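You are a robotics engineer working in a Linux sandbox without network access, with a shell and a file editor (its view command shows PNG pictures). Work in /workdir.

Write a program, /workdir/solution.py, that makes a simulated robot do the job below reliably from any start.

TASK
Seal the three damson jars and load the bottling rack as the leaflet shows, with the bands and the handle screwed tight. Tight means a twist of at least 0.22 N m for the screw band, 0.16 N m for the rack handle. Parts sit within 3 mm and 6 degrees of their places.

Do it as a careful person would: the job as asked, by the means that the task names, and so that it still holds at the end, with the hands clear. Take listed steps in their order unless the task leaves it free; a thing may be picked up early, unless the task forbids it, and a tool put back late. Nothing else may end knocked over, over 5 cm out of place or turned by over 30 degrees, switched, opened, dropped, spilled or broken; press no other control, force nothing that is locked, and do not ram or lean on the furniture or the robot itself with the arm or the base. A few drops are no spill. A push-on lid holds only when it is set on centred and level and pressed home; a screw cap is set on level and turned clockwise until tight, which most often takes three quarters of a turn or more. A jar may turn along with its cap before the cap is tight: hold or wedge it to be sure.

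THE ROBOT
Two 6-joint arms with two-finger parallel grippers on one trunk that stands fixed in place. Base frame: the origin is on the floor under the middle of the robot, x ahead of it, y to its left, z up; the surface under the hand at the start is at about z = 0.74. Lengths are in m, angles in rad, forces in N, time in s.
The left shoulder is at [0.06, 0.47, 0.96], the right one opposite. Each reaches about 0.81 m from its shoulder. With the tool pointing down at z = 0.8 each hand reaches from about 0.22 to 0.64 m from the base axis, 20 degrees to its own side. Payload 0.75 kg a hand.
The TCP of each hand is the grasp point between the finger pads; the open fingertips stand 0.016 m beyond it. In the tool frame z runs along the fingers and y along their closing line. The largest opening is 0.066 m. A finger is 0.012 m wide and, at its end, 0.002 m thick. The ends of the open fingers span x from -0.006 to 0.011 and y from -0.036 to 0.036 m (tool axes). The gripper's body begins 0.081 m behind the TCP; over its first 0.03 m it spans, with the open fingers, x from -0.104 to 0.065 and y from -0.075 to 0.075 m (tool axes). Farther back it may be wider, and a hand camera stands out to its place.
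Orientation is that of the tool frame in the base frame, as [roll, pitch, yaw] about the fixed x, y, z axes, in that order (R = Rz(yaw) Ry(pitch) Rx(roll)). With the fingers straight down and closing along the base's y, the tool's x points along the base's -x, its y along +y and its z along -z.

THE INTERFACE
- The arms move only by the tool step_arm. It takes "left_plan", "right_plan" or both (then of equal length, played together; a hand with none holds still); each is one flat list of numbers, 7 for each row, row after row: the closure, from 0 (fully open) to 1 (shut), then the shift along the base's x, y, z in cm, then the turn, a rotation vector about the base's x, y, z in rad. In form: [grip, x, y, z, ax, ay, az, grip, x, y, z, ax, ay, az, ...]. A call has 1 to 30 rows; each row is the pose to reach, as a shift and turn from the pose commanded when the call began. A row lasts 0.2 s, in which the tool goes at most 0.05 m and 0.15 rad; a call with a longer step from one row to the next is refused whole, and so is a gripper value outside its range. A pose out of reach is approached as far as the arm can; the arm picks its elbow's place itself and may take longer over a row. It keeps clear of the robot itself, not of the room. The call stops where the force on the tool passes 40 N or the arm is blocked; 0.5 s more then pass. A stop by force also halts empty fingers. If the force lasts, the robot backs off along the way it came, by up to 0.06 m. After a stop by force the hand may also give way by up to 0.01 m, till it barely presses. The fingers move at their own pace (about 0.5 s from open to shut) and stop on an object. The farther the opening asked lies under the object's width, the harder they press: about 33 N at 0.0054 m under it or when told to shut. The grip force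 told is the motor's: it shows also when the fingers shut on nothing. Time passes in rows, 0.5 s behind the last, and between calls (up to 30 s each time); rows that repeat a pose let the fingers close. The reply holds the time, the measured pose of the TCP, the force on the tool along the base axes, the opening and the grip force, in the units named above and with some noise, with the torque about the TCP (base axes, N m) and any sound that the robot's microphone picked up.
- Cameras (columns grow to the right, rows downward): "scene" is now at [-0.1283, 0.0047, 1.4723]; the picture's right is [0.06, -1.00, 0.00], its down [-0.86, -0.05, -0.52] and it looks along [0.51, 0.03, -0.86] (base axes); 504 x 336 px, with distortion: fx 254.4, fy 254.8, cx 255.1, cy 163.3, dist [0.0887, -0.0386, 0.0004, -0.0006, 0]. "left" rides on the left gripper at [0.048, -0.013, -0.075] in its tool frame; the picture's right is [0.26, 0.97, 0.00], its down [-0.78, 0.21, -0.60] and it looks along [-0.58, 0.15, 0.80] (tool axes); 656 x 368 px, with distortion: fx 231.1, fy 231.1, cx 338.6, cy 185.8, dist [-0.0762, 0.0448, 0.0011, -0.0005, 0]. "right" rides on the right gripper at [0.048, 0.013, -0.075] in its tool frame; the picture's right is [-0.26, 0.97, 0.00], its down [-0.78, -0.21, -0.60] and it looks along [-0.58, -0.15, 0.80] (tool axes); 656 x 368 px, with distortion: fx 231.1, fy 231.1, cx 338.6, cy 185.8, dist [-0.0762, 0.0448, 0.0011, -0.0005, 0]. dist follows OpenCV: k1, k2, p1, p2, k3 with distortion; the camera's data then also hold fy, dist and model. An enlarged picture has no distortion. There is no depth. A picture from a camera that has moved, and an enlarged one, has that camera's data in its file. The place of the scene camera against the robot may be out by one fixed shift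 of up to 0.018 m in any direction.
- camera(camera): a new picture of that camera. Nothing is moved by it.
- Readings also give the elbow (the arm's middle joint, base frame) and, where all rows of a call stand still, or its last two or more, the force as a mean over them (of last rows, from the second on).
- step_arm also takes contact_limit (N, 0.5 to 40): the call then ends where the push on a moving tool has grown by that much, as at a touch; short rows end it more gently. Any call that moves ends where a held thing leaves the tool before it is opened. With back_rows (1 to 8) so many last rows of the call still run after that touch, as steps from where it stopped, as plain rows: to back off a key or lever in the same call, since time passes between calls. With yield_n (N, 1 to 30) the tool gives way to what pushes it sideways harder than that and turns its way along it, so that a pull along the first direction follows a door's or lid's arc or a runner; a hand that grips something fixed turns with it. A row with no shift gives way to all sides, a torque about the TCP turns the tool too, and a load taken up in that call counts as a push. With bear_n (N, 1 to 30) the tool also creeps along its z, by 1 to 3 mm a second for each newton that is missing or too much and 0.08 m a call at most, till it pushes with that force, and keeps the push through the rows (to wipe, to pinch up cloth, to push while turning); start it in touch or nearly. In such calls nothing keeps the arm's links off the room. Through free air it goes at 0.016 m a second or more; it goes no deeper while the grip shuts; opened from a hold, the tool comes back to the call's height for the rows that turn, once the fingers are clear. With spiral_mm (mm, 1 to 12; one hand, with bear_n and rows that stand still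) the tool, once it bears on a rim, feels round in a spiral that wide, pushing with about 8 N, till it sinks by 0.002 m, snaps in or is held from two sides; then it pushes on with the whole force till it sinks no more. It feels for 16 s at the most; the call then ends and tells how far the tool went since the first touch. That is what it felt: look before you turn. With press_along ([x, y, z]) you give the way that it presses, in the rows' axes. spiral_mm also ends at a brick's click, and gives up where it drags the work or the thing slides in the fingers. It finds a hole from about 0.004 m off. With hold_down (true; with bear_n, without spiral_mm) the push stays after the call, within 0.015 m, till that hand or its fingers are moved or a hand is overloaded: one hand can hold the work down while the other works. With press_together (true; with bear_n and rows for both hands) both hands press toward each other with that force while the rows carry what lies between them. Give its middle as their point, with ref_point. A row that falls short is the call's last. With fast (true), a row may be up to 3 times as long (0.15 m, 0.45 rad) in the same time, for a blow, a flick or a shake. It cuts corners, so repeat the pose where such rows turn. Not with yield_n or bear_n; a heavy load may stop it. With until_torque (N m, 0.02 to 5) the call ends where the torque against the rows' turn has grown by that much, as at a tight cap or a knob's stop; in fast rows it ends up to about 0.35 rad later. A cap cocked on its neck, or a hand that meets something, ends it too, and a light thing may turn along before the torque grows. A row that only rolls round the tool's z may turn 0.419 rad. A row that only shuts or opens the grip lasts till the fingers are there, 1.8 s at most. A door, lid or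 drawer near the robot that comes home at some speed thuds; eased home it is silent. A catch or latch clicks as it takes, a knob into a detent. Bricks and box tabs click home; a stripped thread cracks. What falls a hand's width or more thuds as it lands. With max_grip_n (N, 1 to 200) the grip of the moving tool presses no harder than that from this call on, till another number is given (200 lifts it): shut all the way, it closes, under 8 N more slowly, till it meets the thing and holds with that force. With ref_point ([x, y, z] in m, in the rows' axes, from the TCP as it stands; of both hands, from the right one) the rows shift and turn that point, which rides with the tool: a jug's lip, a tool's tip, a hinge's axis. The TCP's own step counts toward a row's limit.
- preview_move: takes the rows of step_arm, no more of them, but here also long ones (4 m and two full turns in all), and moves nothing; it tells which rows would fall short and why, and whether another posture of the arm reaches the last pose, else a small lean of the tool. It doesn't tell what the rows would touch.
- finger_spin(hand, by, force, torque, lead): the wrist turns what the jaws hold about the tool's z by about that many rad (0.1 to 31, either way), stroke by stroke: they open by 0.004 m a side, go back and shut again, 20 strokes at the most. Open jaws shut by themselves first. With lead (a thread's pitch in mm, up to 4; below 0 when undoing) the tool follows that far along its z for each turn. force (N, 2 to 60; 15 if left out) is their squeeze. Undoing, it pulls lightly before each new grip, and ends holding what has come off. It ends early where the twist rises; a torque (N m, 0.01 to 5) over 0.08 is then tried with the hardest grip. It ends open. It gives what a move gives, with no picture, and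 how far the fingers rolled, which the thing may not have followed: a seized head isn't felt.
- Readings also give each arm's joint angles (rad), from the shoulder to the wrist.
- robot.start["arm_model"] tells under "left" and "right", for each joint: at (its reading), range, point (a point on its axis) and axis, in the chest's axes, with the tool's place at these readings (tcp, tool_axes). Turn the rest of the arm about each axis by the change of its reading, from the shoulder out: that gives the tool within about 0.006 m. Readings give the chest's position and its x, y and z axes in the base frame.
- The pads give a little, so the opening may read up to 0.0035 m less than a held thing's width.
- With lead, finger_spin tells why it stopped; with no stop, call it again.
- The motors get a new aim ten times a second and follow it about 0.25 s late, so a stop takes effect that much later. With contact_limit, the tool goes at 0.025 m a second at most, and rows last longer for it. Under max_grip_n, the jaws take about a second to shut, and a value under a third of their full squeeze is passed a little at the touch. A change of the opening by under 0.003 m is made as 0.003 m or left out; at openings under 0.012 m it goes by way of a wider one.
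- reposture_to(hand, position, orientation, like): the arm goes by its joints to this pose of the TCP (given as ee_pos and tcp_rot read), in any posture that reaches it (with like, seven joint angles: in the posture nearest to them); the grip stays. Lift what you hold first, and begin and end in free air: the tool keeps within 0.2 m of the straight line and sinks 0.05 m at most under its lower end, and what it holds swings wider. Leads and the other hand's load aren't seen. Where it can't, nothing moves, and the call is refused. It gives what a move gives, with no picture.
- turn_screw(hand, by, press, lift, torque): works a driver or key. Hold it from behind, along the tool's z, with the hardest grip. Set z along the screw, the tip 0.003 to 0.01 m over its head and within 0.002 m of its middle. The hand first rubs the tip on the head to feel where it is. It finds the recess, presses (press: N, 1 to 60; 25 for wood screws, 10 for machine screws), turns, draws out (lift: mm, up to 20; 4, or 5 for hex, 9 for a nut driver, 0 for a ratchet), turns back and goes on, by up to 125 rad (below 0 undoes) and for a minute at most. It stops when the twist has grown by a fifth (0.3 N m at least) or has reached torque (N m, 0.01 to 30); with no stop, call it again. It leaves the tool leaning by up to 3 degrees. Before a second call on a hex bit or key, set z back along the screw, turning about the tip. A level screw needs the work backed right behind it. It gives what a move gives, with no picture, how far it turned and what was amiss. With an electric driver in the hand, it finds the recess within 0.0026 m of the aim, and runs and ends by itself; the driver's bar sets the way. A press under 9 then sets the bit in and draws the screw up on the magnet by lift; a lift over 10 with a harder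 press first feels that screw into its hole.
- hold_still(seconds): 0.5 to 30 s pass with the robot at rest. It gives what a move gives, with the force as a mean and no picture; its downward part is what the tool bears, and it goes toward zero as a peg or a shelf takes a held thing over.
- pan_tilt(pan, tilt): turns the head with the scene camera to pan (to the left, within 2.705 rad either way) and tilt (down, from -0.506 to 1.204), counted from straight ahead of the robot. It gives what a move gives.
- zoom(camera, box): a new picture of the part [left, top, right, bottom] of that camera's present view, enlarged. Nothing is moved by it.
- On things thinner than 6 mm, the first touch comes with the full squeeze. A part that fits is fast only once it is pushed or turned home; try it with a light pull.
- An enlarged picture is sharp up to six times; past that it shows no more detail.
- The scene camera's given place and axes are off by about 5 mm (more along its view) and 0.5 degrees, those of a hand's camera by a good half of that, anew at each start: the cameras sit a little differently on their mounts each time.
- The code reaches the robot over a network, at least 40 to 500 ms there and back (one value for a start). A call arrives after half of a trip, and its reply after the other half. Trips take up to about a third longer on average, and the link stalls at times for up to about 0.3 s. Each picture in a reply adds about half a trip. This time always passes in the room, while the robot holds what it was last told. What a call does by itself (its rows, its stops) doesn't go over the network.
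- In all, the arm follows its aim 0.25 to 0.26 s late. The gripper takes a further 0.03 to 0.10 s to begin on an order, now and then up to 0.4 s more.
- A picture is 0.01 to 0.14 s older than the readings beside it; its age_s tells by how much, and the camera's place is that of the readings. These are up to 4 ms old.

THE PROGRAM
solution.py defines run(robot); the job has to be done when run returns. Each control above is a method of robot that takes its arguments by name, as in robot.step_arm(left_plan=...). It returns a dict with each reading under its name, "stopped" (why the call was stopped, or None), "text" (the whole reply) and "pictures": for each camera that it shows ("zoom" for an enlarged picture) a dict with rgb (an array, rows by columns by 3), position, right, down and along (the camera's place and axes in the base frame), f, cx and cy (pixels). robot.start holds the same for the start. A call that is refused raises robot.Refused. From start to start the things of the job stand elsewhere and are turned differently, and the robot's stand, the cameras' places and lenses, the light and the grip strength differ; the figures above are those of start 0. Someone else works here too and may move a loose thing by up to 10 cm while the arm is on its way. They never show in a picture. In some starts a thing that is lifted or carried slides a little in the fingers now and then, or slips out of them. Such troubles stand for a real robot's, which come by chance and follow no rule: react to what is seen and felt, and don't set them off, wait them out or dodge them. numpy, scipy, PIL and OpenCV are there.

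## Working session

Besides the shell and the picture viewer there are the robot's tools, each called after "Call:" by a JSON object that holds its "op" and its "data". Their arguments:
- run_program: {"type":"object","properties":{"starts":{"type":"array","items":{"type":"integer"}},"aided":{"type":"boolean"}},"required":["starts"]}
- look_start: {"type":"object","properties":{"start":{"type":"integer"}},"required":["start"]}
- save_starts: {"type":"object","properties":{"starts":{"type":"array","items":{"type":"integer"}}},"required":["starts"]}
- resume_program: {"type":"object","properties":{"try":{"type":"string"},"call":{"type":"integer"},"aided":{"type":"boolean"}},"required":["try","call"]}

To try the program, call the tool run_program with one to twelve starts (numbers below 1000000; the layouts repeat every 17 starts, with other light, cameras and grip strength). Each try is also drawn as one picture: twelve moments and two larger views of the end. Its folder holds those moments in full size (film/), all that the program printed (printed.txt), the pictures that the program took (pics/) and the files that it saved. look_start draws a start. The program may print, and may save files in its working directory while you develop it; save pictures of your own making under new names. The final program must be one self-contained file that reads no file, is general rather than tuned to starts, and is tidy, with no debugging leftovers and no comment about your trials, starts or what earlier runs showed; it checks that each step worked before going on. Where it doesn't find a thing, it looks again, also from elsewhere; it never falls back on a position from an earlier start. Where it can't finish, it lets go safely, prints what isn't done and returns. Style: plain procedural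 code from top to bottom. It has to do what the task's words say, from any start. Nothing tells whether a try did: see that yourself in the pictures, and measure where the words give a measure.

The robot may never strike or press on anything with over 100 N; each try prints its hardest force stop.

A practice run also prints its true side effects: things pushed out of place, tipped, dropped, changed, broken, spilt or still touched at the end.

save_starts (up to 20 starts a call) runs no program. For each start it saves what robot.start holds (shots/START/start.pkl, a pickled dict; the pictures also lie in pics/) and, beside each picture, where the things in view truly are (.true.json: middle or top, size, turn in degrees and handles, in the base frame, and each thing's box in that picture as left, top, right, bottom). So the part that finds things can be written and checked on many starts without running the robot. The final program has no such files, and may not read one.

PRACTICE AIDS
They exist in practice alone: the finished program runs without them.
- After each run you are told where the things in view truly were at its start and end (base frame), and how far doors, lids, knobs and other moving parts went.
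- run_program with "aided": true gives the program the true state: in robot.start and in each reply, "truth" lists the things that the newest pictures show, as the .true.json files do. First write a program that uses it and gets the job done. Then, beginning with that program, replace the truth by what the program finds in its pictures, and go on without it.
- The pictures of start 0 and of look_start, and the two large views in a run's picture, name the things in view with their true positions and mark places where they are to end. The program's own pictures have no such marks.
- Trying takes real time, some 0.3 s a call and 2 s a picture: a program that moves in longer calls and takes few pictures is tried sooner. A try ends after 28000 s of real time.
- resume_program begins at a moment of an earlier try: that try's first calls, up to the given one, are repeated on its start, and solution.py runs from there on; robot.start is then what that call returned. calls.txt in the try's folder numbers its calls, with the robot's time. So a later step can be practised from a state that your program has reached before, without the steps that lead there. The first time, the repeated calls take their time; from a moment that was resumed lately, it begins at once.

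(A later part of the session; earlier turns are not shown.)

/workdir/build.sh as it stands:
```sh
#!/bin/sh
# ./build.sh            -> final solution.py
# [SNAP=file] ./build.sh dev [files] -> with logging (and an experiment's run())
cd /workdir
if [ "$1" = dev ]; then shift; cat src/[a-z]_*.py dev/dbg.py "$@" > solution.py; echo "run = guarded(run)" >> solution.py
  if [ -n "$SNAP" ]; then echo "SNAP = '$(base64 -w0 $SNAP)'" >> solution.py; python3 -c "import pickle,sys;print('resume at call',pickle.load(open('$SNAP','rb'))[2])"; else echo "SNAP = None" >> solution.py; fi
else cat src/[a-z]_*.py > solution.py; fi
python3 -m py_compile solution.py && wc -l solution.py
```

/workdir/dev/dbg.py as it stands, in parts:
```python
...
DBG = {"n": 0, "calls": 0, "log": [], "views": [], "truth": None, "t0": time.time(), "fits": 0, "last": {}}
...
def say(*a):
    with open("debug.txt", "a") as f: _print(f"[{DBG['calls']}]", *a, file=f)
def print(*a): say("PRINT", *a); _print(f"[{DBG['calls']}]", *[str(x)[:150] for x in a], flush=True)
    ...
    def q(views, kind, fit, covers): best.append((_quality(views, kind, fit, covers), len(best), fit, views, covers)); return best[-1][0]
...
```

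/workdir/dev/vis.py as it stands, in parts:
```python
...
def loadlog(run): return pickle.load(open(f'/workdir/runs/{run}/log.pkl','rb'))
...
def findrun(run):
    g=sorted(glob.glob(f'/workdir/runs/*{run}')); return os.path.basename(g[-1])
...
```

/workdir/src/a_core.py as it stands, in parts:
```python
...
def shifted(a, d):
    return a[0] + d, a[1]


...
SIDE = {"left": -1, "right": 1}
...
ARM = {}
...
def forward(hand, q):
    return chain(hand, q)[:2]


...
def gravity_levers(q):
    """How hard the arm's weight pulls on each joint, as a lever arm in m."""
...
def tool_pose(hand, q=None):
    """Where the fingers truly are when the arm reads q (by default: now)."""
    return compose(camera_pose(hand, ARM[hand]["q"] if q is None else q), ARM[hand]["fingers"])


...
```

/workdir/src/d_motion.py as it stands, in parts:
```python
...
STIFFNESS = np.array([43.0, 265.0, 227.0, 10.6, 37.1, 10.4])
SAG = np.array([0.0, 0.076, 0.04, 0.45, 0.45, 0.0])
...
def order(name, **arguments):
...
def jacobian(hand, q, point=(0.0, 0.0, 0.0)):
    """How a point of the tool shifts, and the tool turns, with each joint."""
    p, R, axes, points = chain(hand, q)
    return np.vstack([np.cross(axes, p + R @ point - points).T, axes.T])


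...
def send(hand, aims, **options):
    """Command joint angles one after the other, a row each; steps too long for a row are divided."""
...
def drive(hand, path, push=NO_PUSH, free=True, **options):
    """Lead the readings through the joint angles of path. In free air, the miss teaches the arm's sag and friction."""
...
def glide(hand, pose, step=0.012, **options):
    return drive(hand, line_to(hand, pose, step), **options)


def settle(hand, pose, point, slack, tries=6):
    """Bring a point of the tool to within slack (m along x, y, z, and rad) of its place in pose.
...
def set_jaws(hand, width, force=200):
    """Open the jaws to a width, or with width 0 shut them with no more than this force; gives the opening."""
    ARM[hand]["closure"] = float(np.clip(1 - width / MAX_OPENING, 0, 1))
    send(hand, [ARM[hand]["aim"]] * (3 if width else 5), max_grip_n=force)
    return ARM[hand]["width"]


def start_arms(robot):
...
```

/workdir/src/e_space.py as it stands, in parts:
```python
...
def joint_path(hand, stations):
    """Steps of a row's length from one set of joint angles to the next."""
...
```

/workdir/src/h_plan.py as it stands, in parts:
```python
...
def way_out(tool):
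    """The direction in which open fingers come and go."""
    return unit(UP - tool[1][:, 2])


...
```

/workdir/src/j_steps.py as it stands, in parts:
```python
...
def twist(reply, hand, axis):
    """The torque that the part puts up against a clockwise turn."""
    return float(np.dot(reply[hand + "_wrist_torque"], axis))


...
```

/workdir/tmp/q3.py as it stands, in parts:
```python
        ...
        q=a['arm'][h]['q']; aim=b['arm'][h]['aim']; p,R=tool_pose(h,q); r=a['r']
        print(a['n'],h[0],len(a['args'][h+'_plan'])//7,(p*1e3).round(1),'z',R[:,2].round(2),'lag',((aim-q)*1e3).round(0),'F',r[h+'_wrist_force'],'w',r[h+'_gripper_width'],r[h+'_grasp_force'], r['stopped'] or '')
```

```bash
cd /workdir && cat dev/vis.py && cat > tmp/c1.py <<'EOF'
exec(open('/workdir/dev/vis.py').read())
np.set_printoptions(precision=2,suppress=True,linewidth=220)
for run in ['022_start84','023_start95','024_start92','024_start95','016_start42','018_start42']:
    L=loadlog(findrun(run)); log=L['log']
    for a,b,c in zip(log,log[1:],log[2:]):
        for h in SIDE:
            if h+'_plan' in b['args']:
                P=np.array(b['args'][h+'_plan']).reshape(-1,7)
                if np.abs(P[:,1:]).max()<1e-9 and 'arm' in a:
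                    q0=a['arm'][h]['q'];q1=b['arm'][h]['q'];aim=b['arm'][h]['aim']
                    d=(q1-q0)*1e3
                    off=forward(h,aim)[0]-forward(h,q0)[0]
                    print(run[4:],b['n'],h[0],'q',q0,'lag',((aim-q0)*1e3).round(0),'d',d.round(0),'off',(off*1e3).round(0),'<<<' if np.abs(d).max()>4 else '')
EOF
python3 tmp/c1.py | cut -c1-200
```

```text
import sys,pickle,glob,os
for f in sorted(glob.glob('/workdir/src/[a-y]_*.py')): exec(compile(open(f).read(),f,'exec'))
np.set_printoptions(precision=2,suppress=True,linewidth=200)
def overlay(view,parts,k=2,crop=True,covers=(),gamma=1.0,pad=25):
    im=cv2.resize(view['rgb'],None,fx=k,fy=k,interpolation=cv2.INTER_CUBIC); A=[]
    if gamma!=1: im=((im/255.)**gamma*255).astype(np.uint8)
    for i,(kind,pose) in enumerate(parts):
        P,p,n=seen_edges(view,kind,pose,covers); ok=in_view(view,p); A+=list(p[ok])
        for q,o in zip(p,ok): cv2.circle(im,(int((q[0]+.5)*k),int((q[1]+.5)*k)),1,[(0,255,255),(255,255,0),(255,0,255),(0,255,0)][i%4] if o else (90,90,255),-1)
    if crop and A:
        A=np.array(A); a=np.maximum(0,(A.min(0)-pad)*k).astype(int); b=((A.max(0)+pad)*k).astype(int); im=im[a[1]:b[1],a[0]:b[0]]
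    return im
def sheet(ims,out='/workdir/tmp/a.png',cols=3,size=None,labels=None):
    if size: ims=[cv2.resize(i,None,fx=min(size[0]/i.shape[1],size[1]/i.shape[0]),fy=min(size[0]/i.shape[1],size[1]/i.shape[0]),interpolation=cv2.INTER_AREA) for i in ims]
    w=max(i.shape[1] for i in ims);h=max(i.shape[0] for i in ims)
    W=np.zeros((h*((len(ims)+cols-1)//cols),w*cols,3),np.uint8)
    for j,im in enumerate(ims):
        W[(j//cols)*h:(j//cols)*h+im.shape[0],(j%cols)*w:(j%cols)*w+im.shape[1]]=im
        if labels: cv2.putText(W,str(labels[j]),((j%cols)*w+3,(j//cols)*h+14),0,0.5,(255,255,255),3); cv2.putText(W,str(labels[j]),((j%cols)*w+3,(j//cols)*h+14),0,0.5,(0,0,160),1)
    cv2.imwrite(out,W[...,::-1])
def loadlog(run): return pickle.load(open(f'/workdir/runs/{run}/log.pkl','rb'))
def mkview(d):
    rgb=cv2.imdecode(d['jpg'],1)[...,::-1].copy()
    v=dict(d,rgb=rgb,log=cv2.GaussianBlur(np.log(rgb.astype(np.float32)+20),(0,0),0.8),mask=np.unpackbits(d['mask'])[:d['shape'][0]*d['shape'][1]].reshape(d['shape'])>0)
    return v
def useworld(L): WORLD.update(L['world']); ARM.update(L['arm'])
def findrun(run):
    g=sorted(glob.glob(f'/workdir/runs/*{run}')); return os.path.basename(g[-1])
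def crop(view,parts,covers=(),size=380,pad=20,gamma=0.8,dots=True,around=None):
    im=((view['rgb']/255.)**gamma*255); im[view['mask']]+=(0,0,25); im=np.clip(im,0,255).astype(np.uint8)
    pts=[seen_edges(view,k,pose,list(covers)+parts[:i]+parts[i+1:])[1] for i,(k,pose) in enumerate(parts)]; A=np.vstack(pts) if around is None else project(view,around); A=A[in_view(dict(view,mask=view['mask']&False),A)]
    if not len(A): A=np.array([[0,0],im.shape[1::-1]])
    a=np.maximum(0,A.min(0)-pad).astype(int); b=np.minimum(im.shape[1::-1],A.max(0)+pad).astype(int)
    k=size/max(b-a); im=cv2.resize(im[a[1]:b[1],a[0]:b[0]],None,fx=k,fy=k,interpolation=cv2.INTER_CUBIC if k>1 else cv2.INTER_AREA)
    for i,p in enumerate(pts if dots else []):
        for u in ((p-a+.5)*k)[in_view(view,p)].astype(int): cv2.circle(im,(int(u[0]),int(u[1])),int(size>500),[(0,255,255),(255,255,0),(255,0,255)][i%3],-1)
    return im
start95 99 l q [ 0.51  0.66  1.14  0.34  0.95 -1.56] lag [  1. -27. -11.   2.   6.   3.] d [ 1. -1. -4. -1.  7.  0.] off [ 2. -2. 20.] <<<
start95 106 l q [ 0.05 -0.08  2.56  0.03  0.63  0.03] lag [  1. -12.  -2.  -0.   3.  -1.] d [-0. -1.  0.  0.  1. -0.] off [ 2. -0.  3.] 
start95 121 l q [0.82 0.3  1.98 0.01 0.81 0.02] lag [  0. -21.  -4.   0.   2.  -1.] d [ 0.  0. -0. -3.  0.  0.] off [ 3. -3.  9.] 
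start95 125 l q [0.82 0.23 1.94 0.02 0.92 0.02] lag [ -1. -22.   1.  -2.  -1.  -2.] d [ 1. -3.  3. -2.  1.  4.] off [ 2. -1.  8.] <<<
start95 133 l q [0.68 0.04 2.4  0.02 0.66 0.13] lag [ -1. -17.  -4.  -1.   4.  -1.] d [-3. -0. -1.  3.  1. -6.] off [ 3. -2.  5.] <<<
start95 149 l q [ 0.99  0.55  1.56  0.01  0.99 -0.07] lag [  0. -27.  -3.  -1.   2.   1.] d [-0. -0.  0.  4.  0. -2.] off [ 2. -3. 13.] 
start95 171 l q [ 0.01 -0.28  1.85 -0.    1.57  0.01] lag [ -8. -16.  -7.   3.   3.  -6.] d [-1. -3.  0. -0.  1. -1.] off [-1.  2.  7.] 
start95 182 l q [0.55 0.89 0.93 0.03 1.27 0.01] lag [ -2. -32.  -5.   1.   1.  -4.] d [-0. -1.  1.  0.  2. -0.] off [ 5. -2. 20.] 
start95 210 l q [ 0.19  0.54  1.58  0.03  0.96 -0.1 ] lag [ -2. -26.  -3.   1.   2.  -1.] d [-0. -0.  1.  0. -1. -0.] off [ 4. -0. 13.] 
start95 213 l q [ 0.19  0.48  1.56  0.03  1.05 -0.1 ] lag [ -0. -21. -11.  -0.   4.  -0.] d [ 1. -1.  1.  0. -1. -1.] off [ 5. -1. 13.] 
start95 221 l q [ 0.19  0.56  1.55  0.02  1.   -0.09] lag [ -0. -27.  -7.   0.  -0.   1.] d [ 1. -0.  0.  0. -2.  1.] off [ 6. -1. 15.] 
start95 249 l q [ 0.19  0.55  1.57  0.02  0.98 -0.09] lag [  0. -27.  -6.  -3.   0.   3.] d [ 1. -0.  1. -2. -2.  2.] off [ 5. -1. 14.] 
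start95 252 l q [ 0.19  0.49  1.54  0.02  1.07 -0.09] lag [  1. -21. -11.  -2.   0.   2.] d [-0. -0. -1. -0.  1.  2.] off [ 5. -1. 13.] 
start95 260 l q [0.19 0.56 1.55 0.02 1.   0.17] lag [ -0. -26.  -6.   1.   1.   0.] d [-0. -0. -1.  0.  3. -0.] off [ 5. -1. 14.] 
start95 288 l q [ 0.2   0.55  1.57  0.01  0.98 -0.08] lag [ -1. -27.  -6.  -1.   3.  -1.] d [ 0.  0. -1. -2.  4.  2.] off [ 5. -0. 14.] 
start95 291 l q [ 0.2   0.5   1.53  0.01  1.07 -0.08] lag [ -0. -26.  -8.  -1.   6.  -2.] d [-0. -1.  2.  0. -2. -0.] off [ 4. -0. 15.] 
start95 299 l q [ 0.19  0.56  1.56  0.03  0.99 -0.1 ] lag [ -1. -25.  -7.   1.   3.   1.] d [ 0. -1.  1. -0. -0.  0.] off [ 5. -1. 14.] 
start95 327 l q [ 0.19  0.55  1.57  0.02  0.98 -0.09] lag [ -1. -25.  -6.  -1.   0.   1.] d [-0.  1. -1. -0.  0. -0.] off [ 5. -1. 14.] 
start95 330 l q [ 0.19  0.49  1.54  0.02  1.07 -0.09] lag [ -1. -27.  -5.   0.  -1.   1.] d [ 1. -1.  1.  0. -2. -1.] off [ 4. -1. 14.] 
start95 337 l q [ 0.19  0.55  1.56  0.02  0.99 -0.09] lag [ -0. -25.  -4.  -1.  -1.   1.] d [-1. -1.  2.  3. -3. -2.] off [ 5. -1. 13.] 
start95 365 l q [ 0.19  0.55  1.57  0.02  0.98 -0.08] lag [ -1. -27.  -4.  -1.   1.   0.] d [ 0.  1. -3. -0.  6.  0.] off [ 5. -0. 14.] <<<
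start95 368 l q [ 0.19  0.5   1.53  0.02  1.08 -0.08] lag [ -2. -28.  -4.   1.  -3.  -2.] d [-0. -1.  0.  0. -0. -1.] off [ 5. -0. 14.] 
start95 376 l q [ 0.19  0.55  1.56  0.02  0.98 -0.09] lag [  1. -25.  -4.  -3.   2.   3.] d [ 2. -1.  1. -4. -0.  5.] off [ 4. -1. 13.] <<<
start95 387 l q [ 0.19  0.55  1.57  0.02  0.98 -0.09] lag [ -1. -26.  -4.  -1.   2.  -0.] d [-0.  0. -1. -0.  0. -0.] off [ 4. -0. 14.] 
start92 99 l q [-0.   -0.28  1.85  0.    1.57 -0.  ] lag [ 2. -9. -5. -3. -1.  3.] d [0. 0. 0. 0. 0. 0.] off [ 0. -0.  4.] 
start92 109 l q [ 0.41  0.93  0.87  0.04  1.14 -0.08] lag [  0. -31.  -7.   1.  -7.  -4.] d [ 0. -0. -3.  2.  1. -5.] off [ 6. -3. 21.] <<<
start92 127 l q [0.76 0.81 1.09 0.03 1.02 0.01] lag [  0. -29.  -8.   2.   1.  -1.] d [-0. -0. -0.  0.  0. -0.] off [ 4. -4. 20.] 
start92 131 l q [0.77 0.75 1.08 0.03 1.09 0.01] lag [ -0. -30.  -2.   3.  -2.  -1.] d [ 0. -3.  4.  0. -0. -0.] off [ 2. -3. 18.] <<<
start92 139 l q [0.06 0.46 1.73 0.02 0.96 0.1 ] lag [  0. -22.  -7.   3.   2.  -0.] d [ 1. -0. -0.  1.  0.  3.] off [ 5. -1. 11.] 
start92 157 l q [0.61 0.71 1.27 0.01 1.17 0.12] lag [  0. -25. -10.  -1.   1.  -3.] d [ 0. -1.  1. -2. -2.  1.] off [ 5. -3. 15.] 
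start92 161 l q [0.61 0.66 1.24 0.01 1.25 0.12] lag [ -1. -23. -10.   1.   2.  -0.] d [-0. -0. -1. -1. -1. -1.] off [ 4. -3. 15.] 
start92 169 l q [-0.25  0.41  1.82  0.03  0.93  0.04] lag [  1. -19.  -7.  -0.  -1.   2.] d [ 1. -1.  2. -0. -3.  1.] off [ 5.  1. 10.] 
start92 187 l q [0.83 0.59 1.48 0.02 1.08 0.08] lag [ -0. -24.  -7.  -1.   3.   0.] d [-0.  0. -1. -0.  0. -0.] off [ 3. -3. 14.] 
start92 192 r q [-0.   -0.28  1.85 -0.    1.57 -0.  ] lag [ 1. -8. -6. -1.  2.  1.] d [-0. -0. -0. -0.  1. -0.] off [-0.  0.  4.] 
start92 200 r q [ 0.8   0.78  1.49 -0.49  1.28  2.4 ] lag [  1. -25.  -4.  -3.   1.  -0.] d [-0.  0. -1.  1.  1.  2.] off [ 4.  4. 12.] 
start92 213 r q [ 0.88  0.87  0.98 -0.09  0.7   0.18] lag [ -0. -30.  -6.  -1.  -6.  -1.] d [-0. -1. -0.  2.  3. -1.] off [ 3.  4. 24.] 
start92 239 r q [ 0.   -0.28  1.85  0.    1.57 -0.  ] lag [ -0. -13.  -7.  -1.   2.   1.] d [-0. -0.  0. -0.  0. -0.] off [-0. -0.  6.] 
start92 247 r q [ 0.55  0.76  1.44  0.55  0.87 -1.58] lag [ -2. -26.  -5.   6.   1.  -5.] d [-1. -1.  1.  3. -1. -3.] off [ 6.  3. 15.] 
start95 124 l q [ 0.44  0.51  1.15 -0.    1.26  0.45] lag [  4. -22.  -4.   1.  -4.   2.] d [-0.  0. -3.  1.  2. -0.] off [ 0. -2. 14.] 
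start95 132 l q [ 0.06 -0.07  2.55  0.02  0.63  0.04] lag [ -1. -12.  -3.   1.  -3.  -3.] d [ 3. -1.  0. -4. -1.  6.] off [ 4. -0.  3.] <<<
start95 150 l q [0.82 0.31 1.98 0.   0.82 0.03] lag [  0. -21.  -1.  -0.  -3.   1.] d [ 2. -0.  0. -2. -0.  3.] off [ 2. -3.  8.] 
start95 154 l q [0.83 0.23 1.94 0.01 0.92 0.02] lag [  0. -18.  -2.  -3.   2.   6.] d [ 1. -2.  1.  1.  3.  3.] off [ 2. -1.  8.] 
start95 162 l q [0.67 0.04 2.4  0.02 0.66 0.13] lag [ -0. -13.  -4.  -0.  -0.   2.] d [ 1.  0. -0. -3.  2.  1.] off [ 3. -2.  4.] 
start95 180 l q [ 0.99  0.55  1.56  0.01  0.99 -0.07] lag [  1. -25.  -3.  -1.  -1.   1.] d [-0. -1.  2.  0. -2. -3.] off [ 2. -4. 13.] 
start95 184 l q [ 1.    0.5   1.52  0.01  1.08 -0.07] lag [ -1. -27.   2.  -1.  -3.  -1.] d [ 1. -4.  5. -1. -0.  3.] off [ 2. -2. 12.] <<<
start95 192 l q [ 0.56  0.9   0.92  0.02  1.29 -0.25] lag [ -0. -30.  -6.  -1.  -1.   1.] d [-1. -0.  1.  0. -0. -3.] off [ 5. -3. 19.] 
start95 206 l q [ 0.75  0.61  1.45  0.02  1.04 -0.06] lag [  1. -26.  -4.  -3.   1.   0.] d [-1. -0. -0.  2.  5. -2.] off [ 3. -3. 14.] <<<
start95 210 l q [ 0.75  0.56  1.41  0.02  1.13 -0.06] lag [  1. -27.  -2.  -3.   1.   3.] d [ 0. -5.  6.  0.  2.  0.] off [ 2. -2. 14.] <<<
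start95 217 l q [ 1.1   1.14  0.68  0.24  0.91 -0.59] lag [ -1. -35.  -1.   4.  -8.   1.] d [ -2.  -0. -11.  -0.   8.  -1.] off [ 3. -7. 24.] <<<
start95 230 l q [ 1.06  0.34  1.92 -0.56  0.98  2.21] lag [  1. -18.  -3.  -5.   3.   1.] d [ 0. -0.  1. -0. -0.  0.] off [ 2. -2.  8.] 
start95 235 r q [ 0.   -0.29  1.85  0.    1.57  0.  ] lag [-3. -5. -9. -1.  3. -1.] d [-0.  1. -1. -0.  2. -0.] off [ 1. -1.  4.] 
start95 243 r q [ 0.83  0.49  1.94 -0.17  0.84  2.54] lag [ -1. -19.  -7.   0.   2.  -3.] d [ 0. -0.  0.  0. -0.  0.] off [5. 4. 8.] 
start95 256 r q [ 1.13  0.9   0.83 -0.05  1.21  0.36] lag [ -1. -27.  -6.  -2.  -2.  -1.] d [ -0.   1. -10.  -1.   6.  -0.] off [ 3.  3. 18.] <<<
start95 262 l q [ 0.   -0.28  1.85  0.    1.57  0.  ] lag [ -0. -11.  -3.  -1.   1.   1.] d [0. 0. 0. 0. 0. 0.] off [-1.  0.  4.] 
start95 268 l q [ 1.06  0.92  1.07  0.13  0.92 -0.58] lag [  1. -29.  -9.   3.  -1.  -1.] d [-1. -1. -1.  5.  4. -1.] off [ 3. -7. 20.] <<<
start95 279 l q [ 0.8   0.46  1.64  0.02  0.81 -0.02] lag [  2. -23.  -7.  -1.   1.   4.] d [-1. -1.  2.  2. -3. -4.] off [ 3. -4. 13.] 
start42 73 r q [ 0.   -0.28  1.85 -0.    1.57  0.  ] lag [-3. -8. -6.  3. -0. -4.] d [ 0. -0. -0. -0. -1.  0.] off [ 0. -0.  4.] 
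start42 81 r q [ 0.53  0.76  1.39  0.01  1.02 -1.03] lag [ -1. -27.  -4.   4.  -2.  -7.] d [ 0. -0. -1.  2. -2. -1.] off [ 6.  4. 14.] 
start42 90 r q [ 0.98  0.58  1.41  0.02  1.2  -0.05] lag [ -0. -24.  -6.  -1.   1.   1.] d [-0. -0. -1. -2.  3. -0.] off [ 3.  3. 13.] 
start42 93 r q [ 0.98  0.54  1.36  0.02  1.3  -0.05] lag [  2. -29.   2.  -1.  -4.  -1.] d [-1. -1.  2. -0. -1. -1.] off [ 1.  2. 13.] 
start42 100 r q [0.86 0.46 2.08 0.   0.64 0.02] lag [ -1. -22.  -6.  -1.   4.   2.] d [-0. -1.  1. -2. -2.  2.] off [5. 5. 9.] 
start42 116 r q [ 0.94  0.58  1.45 -0.    1.15 -0.1 ] lag [  1. -26.  -5.  -1.  -2.   4.] d [-0. -1.  2. -1. -3.  0.] off [ 3.  4. 14.] 
start42 120 l q [ 0.   -0.29  1.85 -0.    1.57  0.  ] lag [-1. -7. -8.  1.  3. -1.] d [0. 0. 0. 0. 0. 0.] off [0. 0. 4.] 
start42 128 l q [ 0.55  0.67  1.63 -0.17  0.7   0.87] lag [ -1. -25.  -6.   1.  -1.  -4.] d [-0. -0. -1.  0.  1. -0.] off [ 6. -4. 14.] 
start42 143 l q [ 1.06  1.07  0.54  0.15  1.4  -0.7 ] lag [ -4. -30.  -5.   3.   0.  -2.] d [ -0.   1. -11.  -0.   7.  -1.] off [ 3. -3. 21.] <<<
start42 217 r q [ 0.95  0.57  1.49 -0.01  1.11 -2.83] lag [ -0. -26.  -3.  -1.  -3.   2.] d [-1. -1.  2. -1. -3. -2.] off [ 3.  3. 13.] 
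```

```bash
cd /workdir && cat > tmp/c2.py <<'EOF'
exec(open('/workdir/dev/vis.py').read())
np.set_printoptions(precision=2,suppress=True,linewidth=220)
L=loadlog(findrun(sys.argv[1])); log=L['log']
for a,b in zip(log,log[1:]):
  if int(sys.argv[2])<=b['n']<=int(sys.argv[3]):
    for h in SIDE:
        if h+'_plan' in b['args']:
            i=log.index(b); aim=log[i+1]['arm'][h]['aim']; q=b['arm'][h]['q']; r=b['r']
            w=np.r_[r[h+'_wrist_force'],r[h+'_wrist_torque']]
            tau=-jacobian(h,q).T@w
            true=tau/STIFFNESS-SAG*gravity_levers(q)
            P=np.array(b['args'][h+'_plan']).reshape(-1,7)
            print(b['n'],h[0],len(P),'q',q[1:3],'dq',((q-a['arm'][h]['q'])*1e3).round(0)[[1,2,4]],'believed',((aim-q)*1e3).round(0)[[1,2,4]],'by force',(true*1e3).round(0)[[1,2,4]],'diff',((true-aim+q)*1e3).round(0)[[1,2,4]],'sag',(b['arm'][h]['sag']*1e3).round(0)[[1,2,4]],'t',round(r['t']-a['r'].get('t',0),2), [k for k in r if not k.startswith(('left','right','chest','head'))])
EOF
python3 tmp/c2.py 024_start95 205 258 | cut -c1-200
```

```text
205 l 4 q [0.61 1.45] dq [-1.  3. -3.] believed [-26.  -4.   1.] by force [-25.  -4.   8.] diff [1. 0. 7.] sag [ 3. -4.  1.] t 1.3 ['stopped', 't']
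206 l 3 q [0.61 1.45] dq [-0. -0.  5.] believed [-26.  -4.  -3.] by force [-28. -12. -17.] diff [ -2.  -8. -13.] sag [ 3. -4.  1.] t 1.4 ['stopped', 't']
207 l 8 q [0.56 1.41] dq [-51. -36.  85.] believed [-25.  -5.  -0.] by force [-24.  -4.   7.] diff [1. 1. 8.] sag [ 3. -4.  1.] t 2.2 ['stopped', 't']
210 l 3 q [0.56 1.41] dq [-5.  6.  2.] believed [-23.  -8.  -2.] by force [-26.  -6.   3.] diff [-3.  3.  5.] sag [ 2. -3.  1.] t 364.1 ['stopped', 't']
211 l 16 q [0.99 0.78] dq [ 435. -629. -182.] believed [-31.  -6.  -1.] by force [-28.  -1.  21.] diff [ 2.  6. 23.] sag [ 2. -3.  1.] t 3.9 ['stopped', 't']
213 l 5 q [1.08 0.72] dq [ 88. -65. -29.] believed [-28.  -2.  -4.] by force [-35. -14. -34.] diff [ -7. -11. -30.] sag [ 2. -3. -0.] t 369.7 ['stopped', 't']
215 l 4 q [1.1 0.7] dq [ 17. -23.  17.] believed [-28.  -6.  -2.] by force [-29.   1.  33.] diff [-1.  7. 35.] sag [ 1. -3. -0.] t 371.3 ['stopped', 't']
216 l 7 q [1.14 0.68] dq [ 43. -14. -35.] believed [-35.  -1.  -8.] by force [-37. -14. -37.] diff [ -2. -14. -29.] sag [ 0. -3. -1.] t 1.9 ['stopped', 't']
217 l 5 q [1.14 0.67] dq [ -0. -11.   8.] believed [-35.  10. -15.] by force [-37. -16. -48.] diff [ -2. -26. -32.] sag [ 1. -4. -0.] t 2.0 ['stopped', 't']
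218 l 9 q [1.08 0.66] dq [-63.  -9.  70.] believed [-25. -18.   2.] by force [-35. -12. -28.] diff [ -9.   6. -30.] sag [ 1. -4. -0.] t 2.4 ['stopped', 't']
219 l 28 q [0.3  1.86] dq [-778. 1201.   68.] believed [-23.   1.  -1.] by force [-20.  -8.  -4.] diff [  2. -10.  -3.] sag [-1. -2. -2.] t 6.3 ['stopped', 't']
222 l 7 q [0.33 1.91] dq [ 31.  47. -69.] believed [-19.  -6.   3.] by force [-19.  -4.  11.] diff [-1.  2.  8.] sag [ 0. -3. -1.] t 386.4 ['stopped', 't']
223 l 4 q [0.34 1.91] dq [ 8.  1. -8.] believed [-16.  -4.   0.] by force [-20.  -7.  -1.] diff [-4. -3. -1.] sag [ 0. -2. -1.] t 1.4 ['stopped', 't']
224 l 4 q [0.34 1.91] dq [ 3. -1.  1.] believed [-19.  -3.   1.] by force [-18.   1.  19.] diff [ 1.  3. 18.] sag [-1. -2. -0.] t 1.3 ['stopped', 't']
225 l 4 q [0.34 1.92] dq [1. 1. 2.] believed [-18.  -4.   1.] by force [-21.  -7.   0.] diff [-3. -3. -0.] sag [-1. -2. -0.] t 1.4 ['stopped', 't']
226 l 4 q [0.34 1.92] dq [-0. -0. -0.] believed [-19.  -3.   3.] by force [-20.  -3.  12.] diff [-1.  0.  9.] sag [-1. -2. -0.] t 1.4 ['stopped', 't']
227 l 4 q [0.34 1.92] dq [ 1. -0.  4.] believed [-20.  -3.  -2.] by force [-20.  -6.   2.] diff [-0. -3.  3.] sag [-1. -2. -0.] t 1.3 ['stopped', 't']
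228 l 4 q [0.34 1.91] dq [-0. -0.  0.] believed [-19.  -3.   2.] by force [-18.  -3.   7.] diff [ 0. -1.  5.] sag [-1. -2. -0.] t 1.4 ['stopped', 't']
229 l 4 q [0.34 1.92] dq [-0.  1. -0.] believed [-18.  -3.   3.] by force [-19.  -3.  11.] diff [-1.  0.  8.] sag [-1. -2. -0.] t 1.4 ['stopped', 't']
230 l 3 q [0.34 1.92] dq [-0.  1. -0.] believed [-18.  -4.   3.] by force [-18.  -3.   9.] diff [-1.  2.  7.] sag [-1. -2. -0.] t 1.2 ['stopped', 't']
231 l 8 q [0.28 1.88] dq [-61. -38.  96.] believed [-19.  -5.   2.] by force [-19.  -2.  15.] diff [ 0.  4. 13.] sag [-1. -2. -0.] t 2.2 ['stopped', 't']
234 l 22 q [-0.28  1.85] dq [-556.  -33.  496.] believed [-14.  -0.  -2.] by force [-10.  -5.   3.] diff [ 4. -5.  5.] sag [-0. -1. -0.] t 407.4 ['stopped', 't']
235 r 3 q [-0.29  1.85] dq [ 1. -1.  2.] believed [-6. -8.  1.] by force [-10.  -8.  -2.] diff [-4.  1. -3.] sag [ 1.  1. -1.] t 1.4 ['stopped', 't']
236 r 24 q [0.36 1.91] dq [ 647.   59. -568.] believed [-20. -10.   2.] by force [-22.  -8.  -6.] diff [-1.  2. -8.] sag [ 1.  1. -1.] t 5.3 ['stopped', 't']
238 r 5 q [0.44 1.92] dq [ 83.   9. -93.] believed [-21.  -5.  -0.] by force [-20.  -1.  11.] diff [ 1.  3. 11.] sag [ 1.  2. -1.] t 415.9 ['stopped', 't']
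240 r 4 q [0.45 1.92] dq [ 7. -2.  2.] believed [-21.  -6.   2.] by force [-21.  -7.  -1.] diff [ 0. -0. -2.] sag [ 1.  1. -1.] t 417.4 ['stopped', 't']
241 r 7 q [0.49 1.93] dq [ 40.  15. -59.] believed [-22.  -6.   2.] by force [-21.  -5.   5.] diff [0. 2. 3.] sag [ 1.  1. -1.] t 2.0 ['stopped', 't']
242 r 4 q [0.49 1.94] dq [ 2.  2. -6.] believed [-19.  -7.   2.] by force [-21.  -1.  15.] diff [-2.  6. 13.] sag [ 1.  2. -0.] t 1.3 ['stopped', 't']
243 r 5 q [0.49 1.94] dq [-0.  0. -0.] believed [-19.  -8.   2.] by force [-18.  -2.   6.] diff [1. 6. 4.] sag [ 1.  2. -0.] t 2.0 ['stopped', 't']
244 r 9 q [0.39 1.92] dq [-99. -14. 108.] believed [-18.  -4.   1.] by force [-20.  -7.  -4.] diff [-2. -2. -5.] sag [ 1.  2. -0.] t 2.4 ['stopped', 't']
245 r 24 q [0.94 0.66] dq [  547. -1264.   357.] believed [-23. -15.   1.] by force [-36. -16. -42.] diff [-13.  -0. -43.] sag [ 1.  1. -0.] t 5.4 ['stopped', 't']
248 r 6 q [0.87 0.87] dq [ -68.  208. -122.] believed [-21. -17.   4.] by force [-30. -10. -21.] diff [ -9.   7. -25.] sag [-1.  3. -1.] t 432.8 ['stopped', 't']
249 r 4 q [0.88 0.87] dq [ 8. -3. -6.] believed [-22.  -8.  -1.] by force [-27.  -1.  18.] diff [-5.  6. 19.] sag [-3.  4. -2.] t 1.4 ['stopped', 't']
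250 r 4 q [0.89 0.86] dq [ 7. -5.  4.] believed [-26.  -6.  -5.] by force [-34. -12. -22.] diff [ -8.  -6. -18.] sag [-3.  4. -2.] t 1.3 ['stopped', 't']
251 r 4 q [0.89 0.85] dq [  8. -12.   6.] believed [-32.   2.  -7.] by force [-30.  -7.  -3.] diff [ 2. -8.  4.] sag [-3.  4. -2.] t 1.4 ['stopped', 't']
252 r 4 q [0.89 0.85] dq [-1. -3. 13.] believed [-25.  -8.  -4.] by force [-35. -15. -31.] diff [-10.  -7. -26.] sag [-3.  4. -2.] t 1.4 ['stopped', 't']
253 r 4 q [0.89 0.84] dq [ 2. -6.  4.] believed [-26.  -5.  -6.] by force [-34. -16. -40.] diff [ -9. -10. -34.] sag [-3.  4. -1.] t 1.4 ['stopped', 't']
254 r 4 q [0.89 0.84] dq [ 1. -4.  1.] believed [-24.  -7.  -3.] by force [-33. -15. -39.] diff [ -9.  -8. -36.] sag [-3.  4. -1.] t 1.4 ['stopped', 't']
255 r 4 q [0.9  0.83] dq [ 1. -5.  1.] believed [-27.  -6.  -2.] by force [-31.  -9. -19.] diff [ -4.  -4. -17.] sag [-3.  4. -1.] t 1.3 ['stopped', 't']
256 r 3 q [0.9  0.82] dq [  1. -10.   6.] believed [-28.   4.  -8.] by force [-29.  -4.  10.] diff [-1. -8. 19.] sag [-3.  4. -1.] t 1.4 ['stopped', 't']
257 r 8 q [0.85 0.79] dq [-43. -29.  71.] believed [-25.  -6.   1.] by force [-26.  -2.  14.] diff [-1.  4. 13.] sag [-3.  4. -1.] t 2.2 ['stopped', 't']
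```

```bash
cd /workdir && cat > dev/t10.py <<'EOF'
def run(robot):
    start_arms(robot)
    h = "left"
    for q2 in (0.55, 0.8, 1.2):
        q0 = np.array([0.3, 0.95 - 0.5 * q2 + 0.1, q2, 0.0, 1.2, 0.0])
        drive(h, joint_path(h, [ARM[h]["q"], q0]), free=False)
        base = ARM[h]["aim"].copy()
        def rep(tag): say(q2, tag, "aim", ((ARM[h]["aim"] - base) * 1e3).round(0)[[1, 2, 4]], "q", ((ARM[h]["q"] - q0) * 1e3).round(0)[[1, 2, 4]])
        rep("arrived")
        for i in range(4): send(h, [base] * 2); rep("hold")
        for d in ([0, .04, -.08, 0, .04, 0], [0, 0, 0, 0, 0, 0], [0, -.04, .08, 0, -.04, 0], [0, 0, 0, 0, 0, 0]):
            send(h, [base + d]); rep("step")
            order("hold_still", seconds=2.0); rep("still")
            for i in range(4): send(h, [base + d] * (1 if i < 2 else 4)); rep("hold")
EOF
./build.sh dev dev/t10.py
```

```text
2180 solution.py
```

Call:
{"op": "run_program", "data": {"starts": [95], "aided": true}}

```text
start 95: the program ran to its end; ended at 112 s after 89 calls; force stops 0; side effects: none; picture: runs/025_start95/film.png
truly, at the start (base frame, m): bottling rack middle [0.351, 0.141, 0.757], turned -91.0 degrees; damson jar middle [0.27, 0.305, 0.786], turned -128.0 degrees; rubber ring middle [0.355, -0.051, 0.759], turned -90.0 degrees; glass lid middle [0.261, -0.078, 0.745], turned -132.0 degrees; damson jar middle [0.538, 0.172, 0.786], turned 25.0 degrees; rubber ring middle [0.354, -0.136, 0.759], turned -90.0 degrees; glass lid middle [0.65, -0.128, 0.745], turned -58.0 degrees; damson jar middle [0.285, 0.456, 0.786], turned -89.0 degrees; rubber ring middle [0.354, -0.221, 0.759], turned -90.0 degrees; glass lid middle [0.312, -0.379, 0.745], turned -99.0 degrees; bottling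 thermometer middle [0.563, 0.061, 0.762], turned -155.0 degrees; screw band middle [0.26, 0.585, 0.751], turned -161.0 degrees; screw band middle [0.39, 0.507, 0.751], turned -36.0 degrees; screw band middle [0.4, 0.364, 0.751], turned -74.0 degrees; rack handle middle [0.43, -0.265, 0.756], turned 163.0 degrees; ring rest middle [0.354, -0.136, 0.749], turned -90.0 degrees
truly, at the end (base frame, m): bottling rack middle [0.351, 0.141, 0.757], turned -91.0 degrees; damson jar middle [0.27, 0.305, 0.786], turned -128.0 degrees; rubber ring middle [0.355, -0.051, 0.759], turned -90.0 degrees; glass lid middle [0.261, -0.078, 0.745], turned -132.0 degrees; damson jar middle [0.538, 0.172, 0.786], turned 25.0 degrees; rubber ring middle [0.354, -0.136, 0.759], turned -90.0 degrees; glass lid middle [0.65, -0.128, 0.745], turned -58.0 degrees; damson jar middle [0.285, 0.456, 0.786], turned -89.0 degrees; rubber ring middle [0.354, -0.221, 0.759], turned -90.0 degrees; glass lid middle [0.312, -0.379, 0.745], turned -99.0 degrees; bottling thermometer middle [0.563, 0.061, 0.762], turned -155.0 degrees; screw band middle [0.26, 0.585, 0.751], turned -161.0 degrees; screw band middle [0.39, 0.507, 0.751], turned -36.0 degrees; screw band middle [0.4, 0.364, 0.751], turned -74.0 degrees; rack handle middle [0.43, -0.265, 0.756], turned 163.0 degrees; leaflet middle [0.722, 0.271, 0.873], turned -91.0 degrees
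[89] done  t 112.0 real 79 cpu 1 pictures 0
```

```bash
cd /workdir && cat runs/025_start95/debug.txt | cut -c1-120
```

```text
[3] 0.55 arrived aim [0. 0. 0.] q [-9.  9. -7.]
[4] 0.55 hold aim [0. 0. 0.] q [-9.  9. -7.]
[5] 0.55 hold aim [0. 0. 0.] q [-8.  8. -6.]
[6] 0.55 hold aim [0. 0. 0.] q [-8.  8. -6.]
[7] 0.55 hold aim [0. 0. 0.] q [-8.  7. -6.]
[8] 0.55 step aim [ 40. -80.  40.] q [ 10. -52.  23.]
[9] 0.55 still aim [ 40. -80.  40.] q [ 12. -57.  24.]
[10] 0.55 hold aim [ 40. -80.  40.] q [ 14. -60.  26.]
[11] 0.55 hold aim [ 40. -80.  40.] q [ 14. -61.  26.]
[12] 0.55 hold aim [ 40. -80.  40.] q [ 14. -62.  27.]
[13] 0.55 hold aim [ 40. -80.  40.] q [ 16. -64.  28.]
[14] 0.55 step aim [0. 0. 0.] q [23. -7.  1.]
[15] 0.55 still aim [0. 0. 0.] q [16.  4. -6.]
[16] 0.55 hold aim [0. 0. 0.] q [16.  5. -6.]
[17] 0.55 hold aim [0. 0. 0.] q [15.  6. -6.]
[18] 0.55 hold aim [0. 0. 0.] q [16.  4. -5.]
[19] 0.55 hold aim [0. 0. 0.] q [16.  1. -3.]
[20] 0.55 step aim [-40.  80. -40.] q [-22.  78. -42.]
[21] 0.55 still aim [-40.  80. -40.] q [-24.  81. -42.]
[22] 0.55 hold aim [-40.  80. -40.] q [-25.  84. -46.]
[23] 0.55 hold aim [-40.  80. -40.] q [-25.  84. -46.]
[24] 0.55 hold aim [-40.  80. -40.] q [-25.  81. -43.]
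[25] 0.55 hold aim [-40.  80. -40.] q [-24.  79. -42.]
[26] 0.55 step aim [0. 0. 0.] q [-30.  26. -14.]
[27] 0.55 still aim [0. 0. 0.] q [-25.  15. -10.]
[28] 0.55 hold aim [0. 0. 0.] q [-24.  14. -10.]
[29] 0.55 hold aim [0. 0. 0.] q [-24.  12.  -9.]
[30] 0.55 hold aim [0. 0. 0.] q [-22.   9.  -8.]
[31] 0.55 hold aim [0. 0. 0.] q [-22.   9.  -8.]
[32] 0.8 arrived aim [0. 0. 0.] q [-1. -0. -4.]
[33] 0.8 hold aim [0. 0. 0.] q [ 1. -4. -1.]
[34] 0.8 hold aim [0. 0. 0.] q [-1. -2. -4.]
[35] 0.8 hold aim [0. 0. 0.] q [ 0. -4. -2.]
[36] 0.8 hold aim [0. 0. 0.] q [-1. -3. -3.]
[37] 0.8 step aim [ 40. -80.  40.] q [ 20. -68.  30.]
[38] 0.8 still aim [ 40. -80.  40.] q [ 23. -75.  33.]
[39] 0.8 hold aim [ 40. -80.  40.] q [ 24. -77.  34.]
[40] 0.8 hold aim [ 40. -80.  40.] q [ 23. -74.  32.]
[41] 0.8 hold aim [ 40. -80.  40.] q [ 24. -76.  33.]
[42] 0.8 hold aim [ 40. -80.  40.] q [ 25. -78.  34.]
[43] 0.8 step aim [0. 0. 0.] q [ 31. -19.   5.]
[44] 0.8 still aim [0. 0. 0.] q [ 27. -11.  -1.]
[45] 0.8 hold aim [0. 0. 0.] q [ 27. -11.  -1.]
[46] 0.8 hold aim [0. 0. 0.] q [ 26. -10.  -2.]
[47] 0.8 hold aim [0. 0. 0.] q [25. -8. -2.]
[48] 0.8 hold aim [0. 0. 0.] q [23. -7. -3.]
[49] 0.8 step aim [-40.  80. -40.] q [-14.  67. -39.]
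[50] 0.8 still aim [-40.  80. -40.] q [-17.  71. -41.]
[51] 0.8 hold aim [-40.  80. -40.] q [-18.  72. -40.]
[52] 0.8 hold aim [-40.  80. -40.] q [-18.  71. -40.]
[53] 0.8 hold aim [-40.  80. -40.] q [-19.  72. -39.]
[54] 0.8 hold aim [-40.  80. -40.] q [-18.  71. -39.]
[55] 0.8 step aim [0. 0. 0.] q [-23.  13. -10.]
[56] 0.8 still aim [0. 0. 0.] q [-20.   7.  -7.]
[57] 0.8 hold aim [0. 0. 0.] q [-19.   6.  -6.]
[58] 0.8 hold aim [0. 0. 0.] q [-19.   5.  -6.]
[59] 0.8 hold aim [0. 0. 0.] q [-18.   4.  -5.]
[60] 0.8 hold aim [0. 0. 0.] q [-20.   7.  -9.]
[61] 1.2 arrived aim [0. 0. 0.] q [ 5. -7.  3.]
[62] 1.2 hold aim [0. 0. 0.] q [ 5. -7.  4.]
[63] 1.2 hold aim [0. 0. 0.] q [ 5. -7.  4.]
[64] 1.2 hold aim [0. 0. 0.] q [ 5. -7.  4.]
[65] 1.2 hold aim [0. 0. 0.] q [ 5. -8.  5.]
[66] 1.2 step aim [ 40. -80.  40.] q [ 24. -75.  39.]
[67] 1.2 still aim [ 40. -80.  40.] q [ 27. -83.  43.]
[68] 1.2 hold aim [ 40. -80.  40.] q [ 28. -84.  43.]
[69] 1.2 hold aim [ 40. -80.  40.] q [ 28. -86.  44.]
[70] 1.2 hold aim [ 40. -80.  40.] q [ 27. -84.  41.]
[71] 1.2 hold aim [ 40. -80.  40.] q [ 28. -84.  41.]
[72] 1.2 step aim [0. 0. 0.] q [ 25. -18.  11.]
[73] 1.2 still aim [0. 0. 0.] q [ 22. -13.   9.]
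[74] 1.2 hold aim [0. 0. 0.] q [ 20. -11.   6.]
[75] 1.2 hold aim [0. 0. 0.] q [ 20. -10.   6.]
[76] 1.2 hold aim [0. 0. 0.] q [ 19. -10.   6.]
[77] 1.2 hold aim [0. 0. 0.] q [ 19. -10.   6.]
[78] 1.2 step aim [-40.  80. -40.] q [-15.  60. -30.]
[79] 1.2 still aim [-40.  80. -40.] q [-19.  68. -34.]
[80] 1.2 hold aim [-40.  80. -40.] q [-19.  69. -34.]
[81] 1.2 hold aim [-40.  80. -40.] q [-20.  70. -34.]
[82] 1.2 hold aim [-40.  80. -40.] q [-20.  70. -34.]
[83] 1.2 hold aim [-40.  80. -40.] q [-20.  70. -34.]
[84] 1.2 step aim [0. 0. 0.] q [-15.   5.  -2.]
[85] 1.2 still aim [0. 0. 0.] q [-14.   1.  -1.]
[86] 1.2 hold aim [0. 0. 0.] q [-14.  -0.  -1.]
[87] 1.2 hold aim [0. 0. 0.] q [-13.  -1.  -0.]
[88] 1.2 hold aim [0. 0. 0.] q [-13.  -3.   1.]
[89] 1.2 hold aim [0. 0. 0.] q [-13.  -2.  -1.]
[89] snap end
[89] PRINT done  t 112.0 real 79 cpu 1 pictures 0
```

```bash
cd /workdir && cat > dev/t10.py <<'EOF'
def run(robot):
    start_arms(robot)
    h = "left"
    q0 = np.array([0.6, 0.75, 0.66, 0.2, 1.1, 0.0])
    drive(h, joint_path(h, [ARM[h]["q"], q0]), free=False)
    T = tool_pose(h)
    def rep(tag):
        d = (ARM[h]["q"] - DBG.get("q", q0)) * 1e3; DBG["q"] = ARM[h]["q"].copy()
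        say(tag, "lag", ((ARM[h]["aim"] - ARM[h]["q"]) * 1e3).round(0)[[1, 2, 4]], "dq", d.round(0)[[1, 2, 4]], "p", ((tool_pose(h)[0] - T[0]) * 1e3))
    w = 0.02
    for i in range(8):
        glide(h, shifted(T, 0.022 * way_out(T))); rep("up")
        glide(h, T, 0.005); rep("DOWN")
        if i % 2: settle(h, T, np.zeros(3), [0.0003, 0.0003, 0.001, 0.02], 3); rep("settled")
        if i % 4 < 2:
            send(h, [ARM[h]["aim"]] * 3); rep("   hold")
        w = 0.05 - w; set_jaws(h, w); rep("   jaws")
        send(h, [ARM[h]["aim"]] * 3); rep("   hold")
EOF
./build.sh dev dev/t10.py
```

```text
2184 solution.py
```

Call:
{"op": "run_program", "data": {"starts": [95], "aided": true}}

```text
start 95: the program ran to its end; ended at 78 s after 51 calls; force stops 0; side effects: none; picture: runs/026_start95/film.png
truly, at the start (base frame, m): bottling rack middle [0.351, 0.141, 0.757], turned -91.0 degrees; damson jar middle [0.27, 0.305, 0.786], turned -128.0 degrees; rubber ring middle [0.355, -0.051, 0.759], turned -90.0 degrees; glass lid middle [0.261, -0.078, 0.745], turned -132.0 degrees; damson jar middle [0.538, 0.172, 0.786], turned 25.0 degrees; rubber ring middle [0.354, -0.136, 0.759], turned -90.0 degrees; glass lid middle [0.65, -0.128, 0.745], turned -58.0 degrees; damson jar middle [0.285, 0.456, 0.786], turned -89.0 degrees; rubber ring middle [0.354, -0.221, 0.759], turned -90.0 degrees; glass lid middle [0.312, -0.379, 0.745], turned -99.0 degrees; bottling thermometer middle [0.563, 0.061, 0.762], turned -155.0 degrees; screw band middle [0.26, 0.585, 0.751], turned -161.0 degrees; screw band middle [0.39, 0.507, 0.751], turned -36.0 degrees; screw band middle [0.4, 0.364, 0.751], turned -74.0 degrees; rack handle middle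 [0.43, -0.265, 0.756], turned 163.0 degrees; ring rest middle [0.354, -0.136, 0.749], turned -90.0 degrees
truly, at the end (base frame, m): bottling rack middle [0.351, 0.141, 0.757], turned -91.0 degrees; damson jar middle [0.27, 0.305, 0.786], turned -128.0 degrees; rubber ring middle [0.355, -0.051, 0.759], turned -90.0 degrees; glass lid middle [0.261, -0.078, 0.745], turned -132.0 degrees; damson jar middle [0.538, 0.172, 0.786], turned 25.0 degrees; rubber ring middle [0.354, -0.136, 0.759], turned -90.0 degrees; glass lid middle [0.65, -0.128, 0.745], turned -58.0 degrees; damson jar middle [0.285, 0.456, 0.786], turned -89.0 degrees; rubber ring middle [0.354, -0.221, 0.759], turned -90.0 degrees; glass lid middle [0.312, -0.379, 0.745], turned -99.0 degrees; bottling thermometer middle [0.563, 0.061, 0.762], turned -155.0 degrees; screw band middle [0.26, 0.585, 0.751], turned -161.0 degrees; screw band middle [0.39, 0.507, 0.751], turned -36.0 degrees; screw band middle [0.4, 0.364, 0.751], turned -74.0 degrees; rack handle middle [0.43, -0.265, 0.756], turned 163.0 degrees; peg block middle [0.534, -0.005, 0.775], turned -93.0 degrees
[51] done  t 77.8 real 50 cpu 1 pictures 0
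```

```bash
cd /workdir && cat runs/026_start95/debug.txt | cut -c1-120
```

```text
[4] up lag [-20.  -6.  -2.] dq [-34. -31.  48.] p [-3.9  6.  26.9]
[5] DOWN lag [-26. -18.   4.] dq [ 28.  45. -58.] p [ 0.  -0.7 -2.6]
[6]    hold lag [-26. -17.   3.] dq [-0. -1.  1.] p [-0.1 -0.7 -2.2]
[7]    jaws lag [-29. -11.   3.] dq [ 3. -6. -0.] p [ 0.8 -1.  -1.9]
[8]    hold lag [-29. -11.   2.] dq [ 0. -0.  1.] p [ 0.7 -1.  -2.1]
[9] up lag [-28. -10.   1.] dq [-21. -34.  57.] p [-4.1  4.7 19.6]
[10] DOWN lag [-26.  -9.  -2.] dq [ 18.  30. -49.] p [ 0.3 -0.   0.8]
[13]   settled 6.9 [ 1.  -0.7 -5.5]
[13] settled lag [-36.  -7.   1.] dq [ 15. -12.   9.] p [ 1.  -0.7 -5.5]
[14]    hold lag [-36.  -7.   1.] dq [0. 0. 0.] p [ 1.  -0.7 -5.5]
[15]    jaws lag [-33. -10.   0.] dq [-3.  3.  1.] p [ 0.9  0.2 -4.8]
[16]    hold lag [-33.  -8.  -1.] dq [ 0. -1.  1.] p [ 0.8  0.1 -4.5]
[17] up lag [-19.  -3.  -9.] dq [-42. -25.  49.] p [-5.8  6.1 28. ]
[18] DOWN lag [-32.  -9.  -6.] dq [ 35.  39. -57.] p [-0.1  0.2 -4.9]
[19]    jaws lag [-32. -18.   6.] dq [ -0.   9. -13.] p [ 0.7 -0.5 -6.9]
[20]    hold lag [-33. -17.   6.] dq [ 0. -1.  1.] p [ 0.7 -0.5 -6.7]
[21] up lag [-28.   5.  -8.] dq [-26. -54.  66.] p [-4.2  5.1 24.7]
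[22] DOWN lag [-28. -11.   0.] dq [ 20.  50. -62.] p [-0.3 -0.7 -2.1]
[25]   settled 2.8 [ 0.1 -0.4  2.2]
[25] settled lag [-28.  -1.  -4.] dq [-9.  5. -9.] p [ 0.1 -0.4  2.2]
[26]    jaws lag [-30. -10.   2.] dq [ 2.  9. -6.] p [ 0.1 -0.5 -2.4]
[27]    hold lag [-30. -12.   3.] dq [-1.  2. -1.] p [-0.1 -0.6 -2.5]
[28] up lag [-21. -11.   0.] dq [-20. -50.  70.] p [-4.8  5.7 23.6]
[29] DOWN lag [-18. -13.  -0.] dq [ 19.  33. -52.] p [-1.3 -0.5  3.4]
[30]    hold lag [-16. -25.  10.] dq [ -2.  12. -10.] p [-0.9 -0.2  1. ]
[31]    jaws lag [-16. -23.   6.] dq [ 1. -2.  4.] p [-0.8  0.4  1.1]
[32]    hold lag [-18. -19.   4.] dq [ 1. -4.  2.] p [-0.7  0.3  1.5]
[33] up lag [-15. -16.   1.] dq [-22. -36.  57.] p [-6.1  5.2 24.2]
[34] DOWN lag [-25. -20.   4.] dq [ 33.  34. -56.] p [ 0.3  0.2 -4.9]
[37]   settled 4.4 [ 0.5 -0.6 -3.5]
[37] settled lag [-29. -14.   2.] dq [ -6.  10. -14.] p [ 0.5 -0.6 -3.5]
[38]    hold lag [-29. -12.   2.] dq [ 0. -1.  0.] p [ 0.5 -0.8 -3. ]
[39]    jaws lag [-29. -11.   1.] dq [-0. -1.  1.] p [ 0.4 -0.8 -2.6]
[40]    hold lag [-29.  -9.  -1.] dq [ 1. -2.  1.] p [ 0.5 -0.7 -2.3]
[41] up lag [-30. -19.   5.] dq [-11. -42.  64.] p [-4.1  4.6 14.8]
[42] DOWN lag [-32. -16.   6.] dq [ 21.  28. -53.] p [ 1.5  0.1 -4.2]
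[43]    jaws lag [-30.  -1. -11.] dq [ -1. -15.  17.] p [0.2 0.3 0.9]
[44]    hold lag [-29.  -2.  -9.] dq [-1.  1. -2.] p [0.3 0.2 1.3]
[45] up lag [-25. -20.   4.] dq [-27. -15.  42.] p [-4.   6.8 19.9]
[46] DOWN lag [-30.  -6.  -7.] dq [ 26.  16. -42.] p [-0.   0.1  1.1]
[49]   settled 9.0 [-0.5  0.1  8.8]
[49] settled lag [-24.   8. -16.] dq [ -4. -16.  11.] p [-0.5  0.1  8.8]
[50]    jaws lag [-27. -19.   6.] dq [  2.  27. -22.] p [ 0.2 -0.4 -1.3]
[51]    hold lag [-29. -14.   3.] dq [ 2. -5.  3.] p [ 0.3 -0.5 -0.8]
[51] snap end
[51] PRINT done  t 77.8 real 50 cpu 1 pictures 0
```

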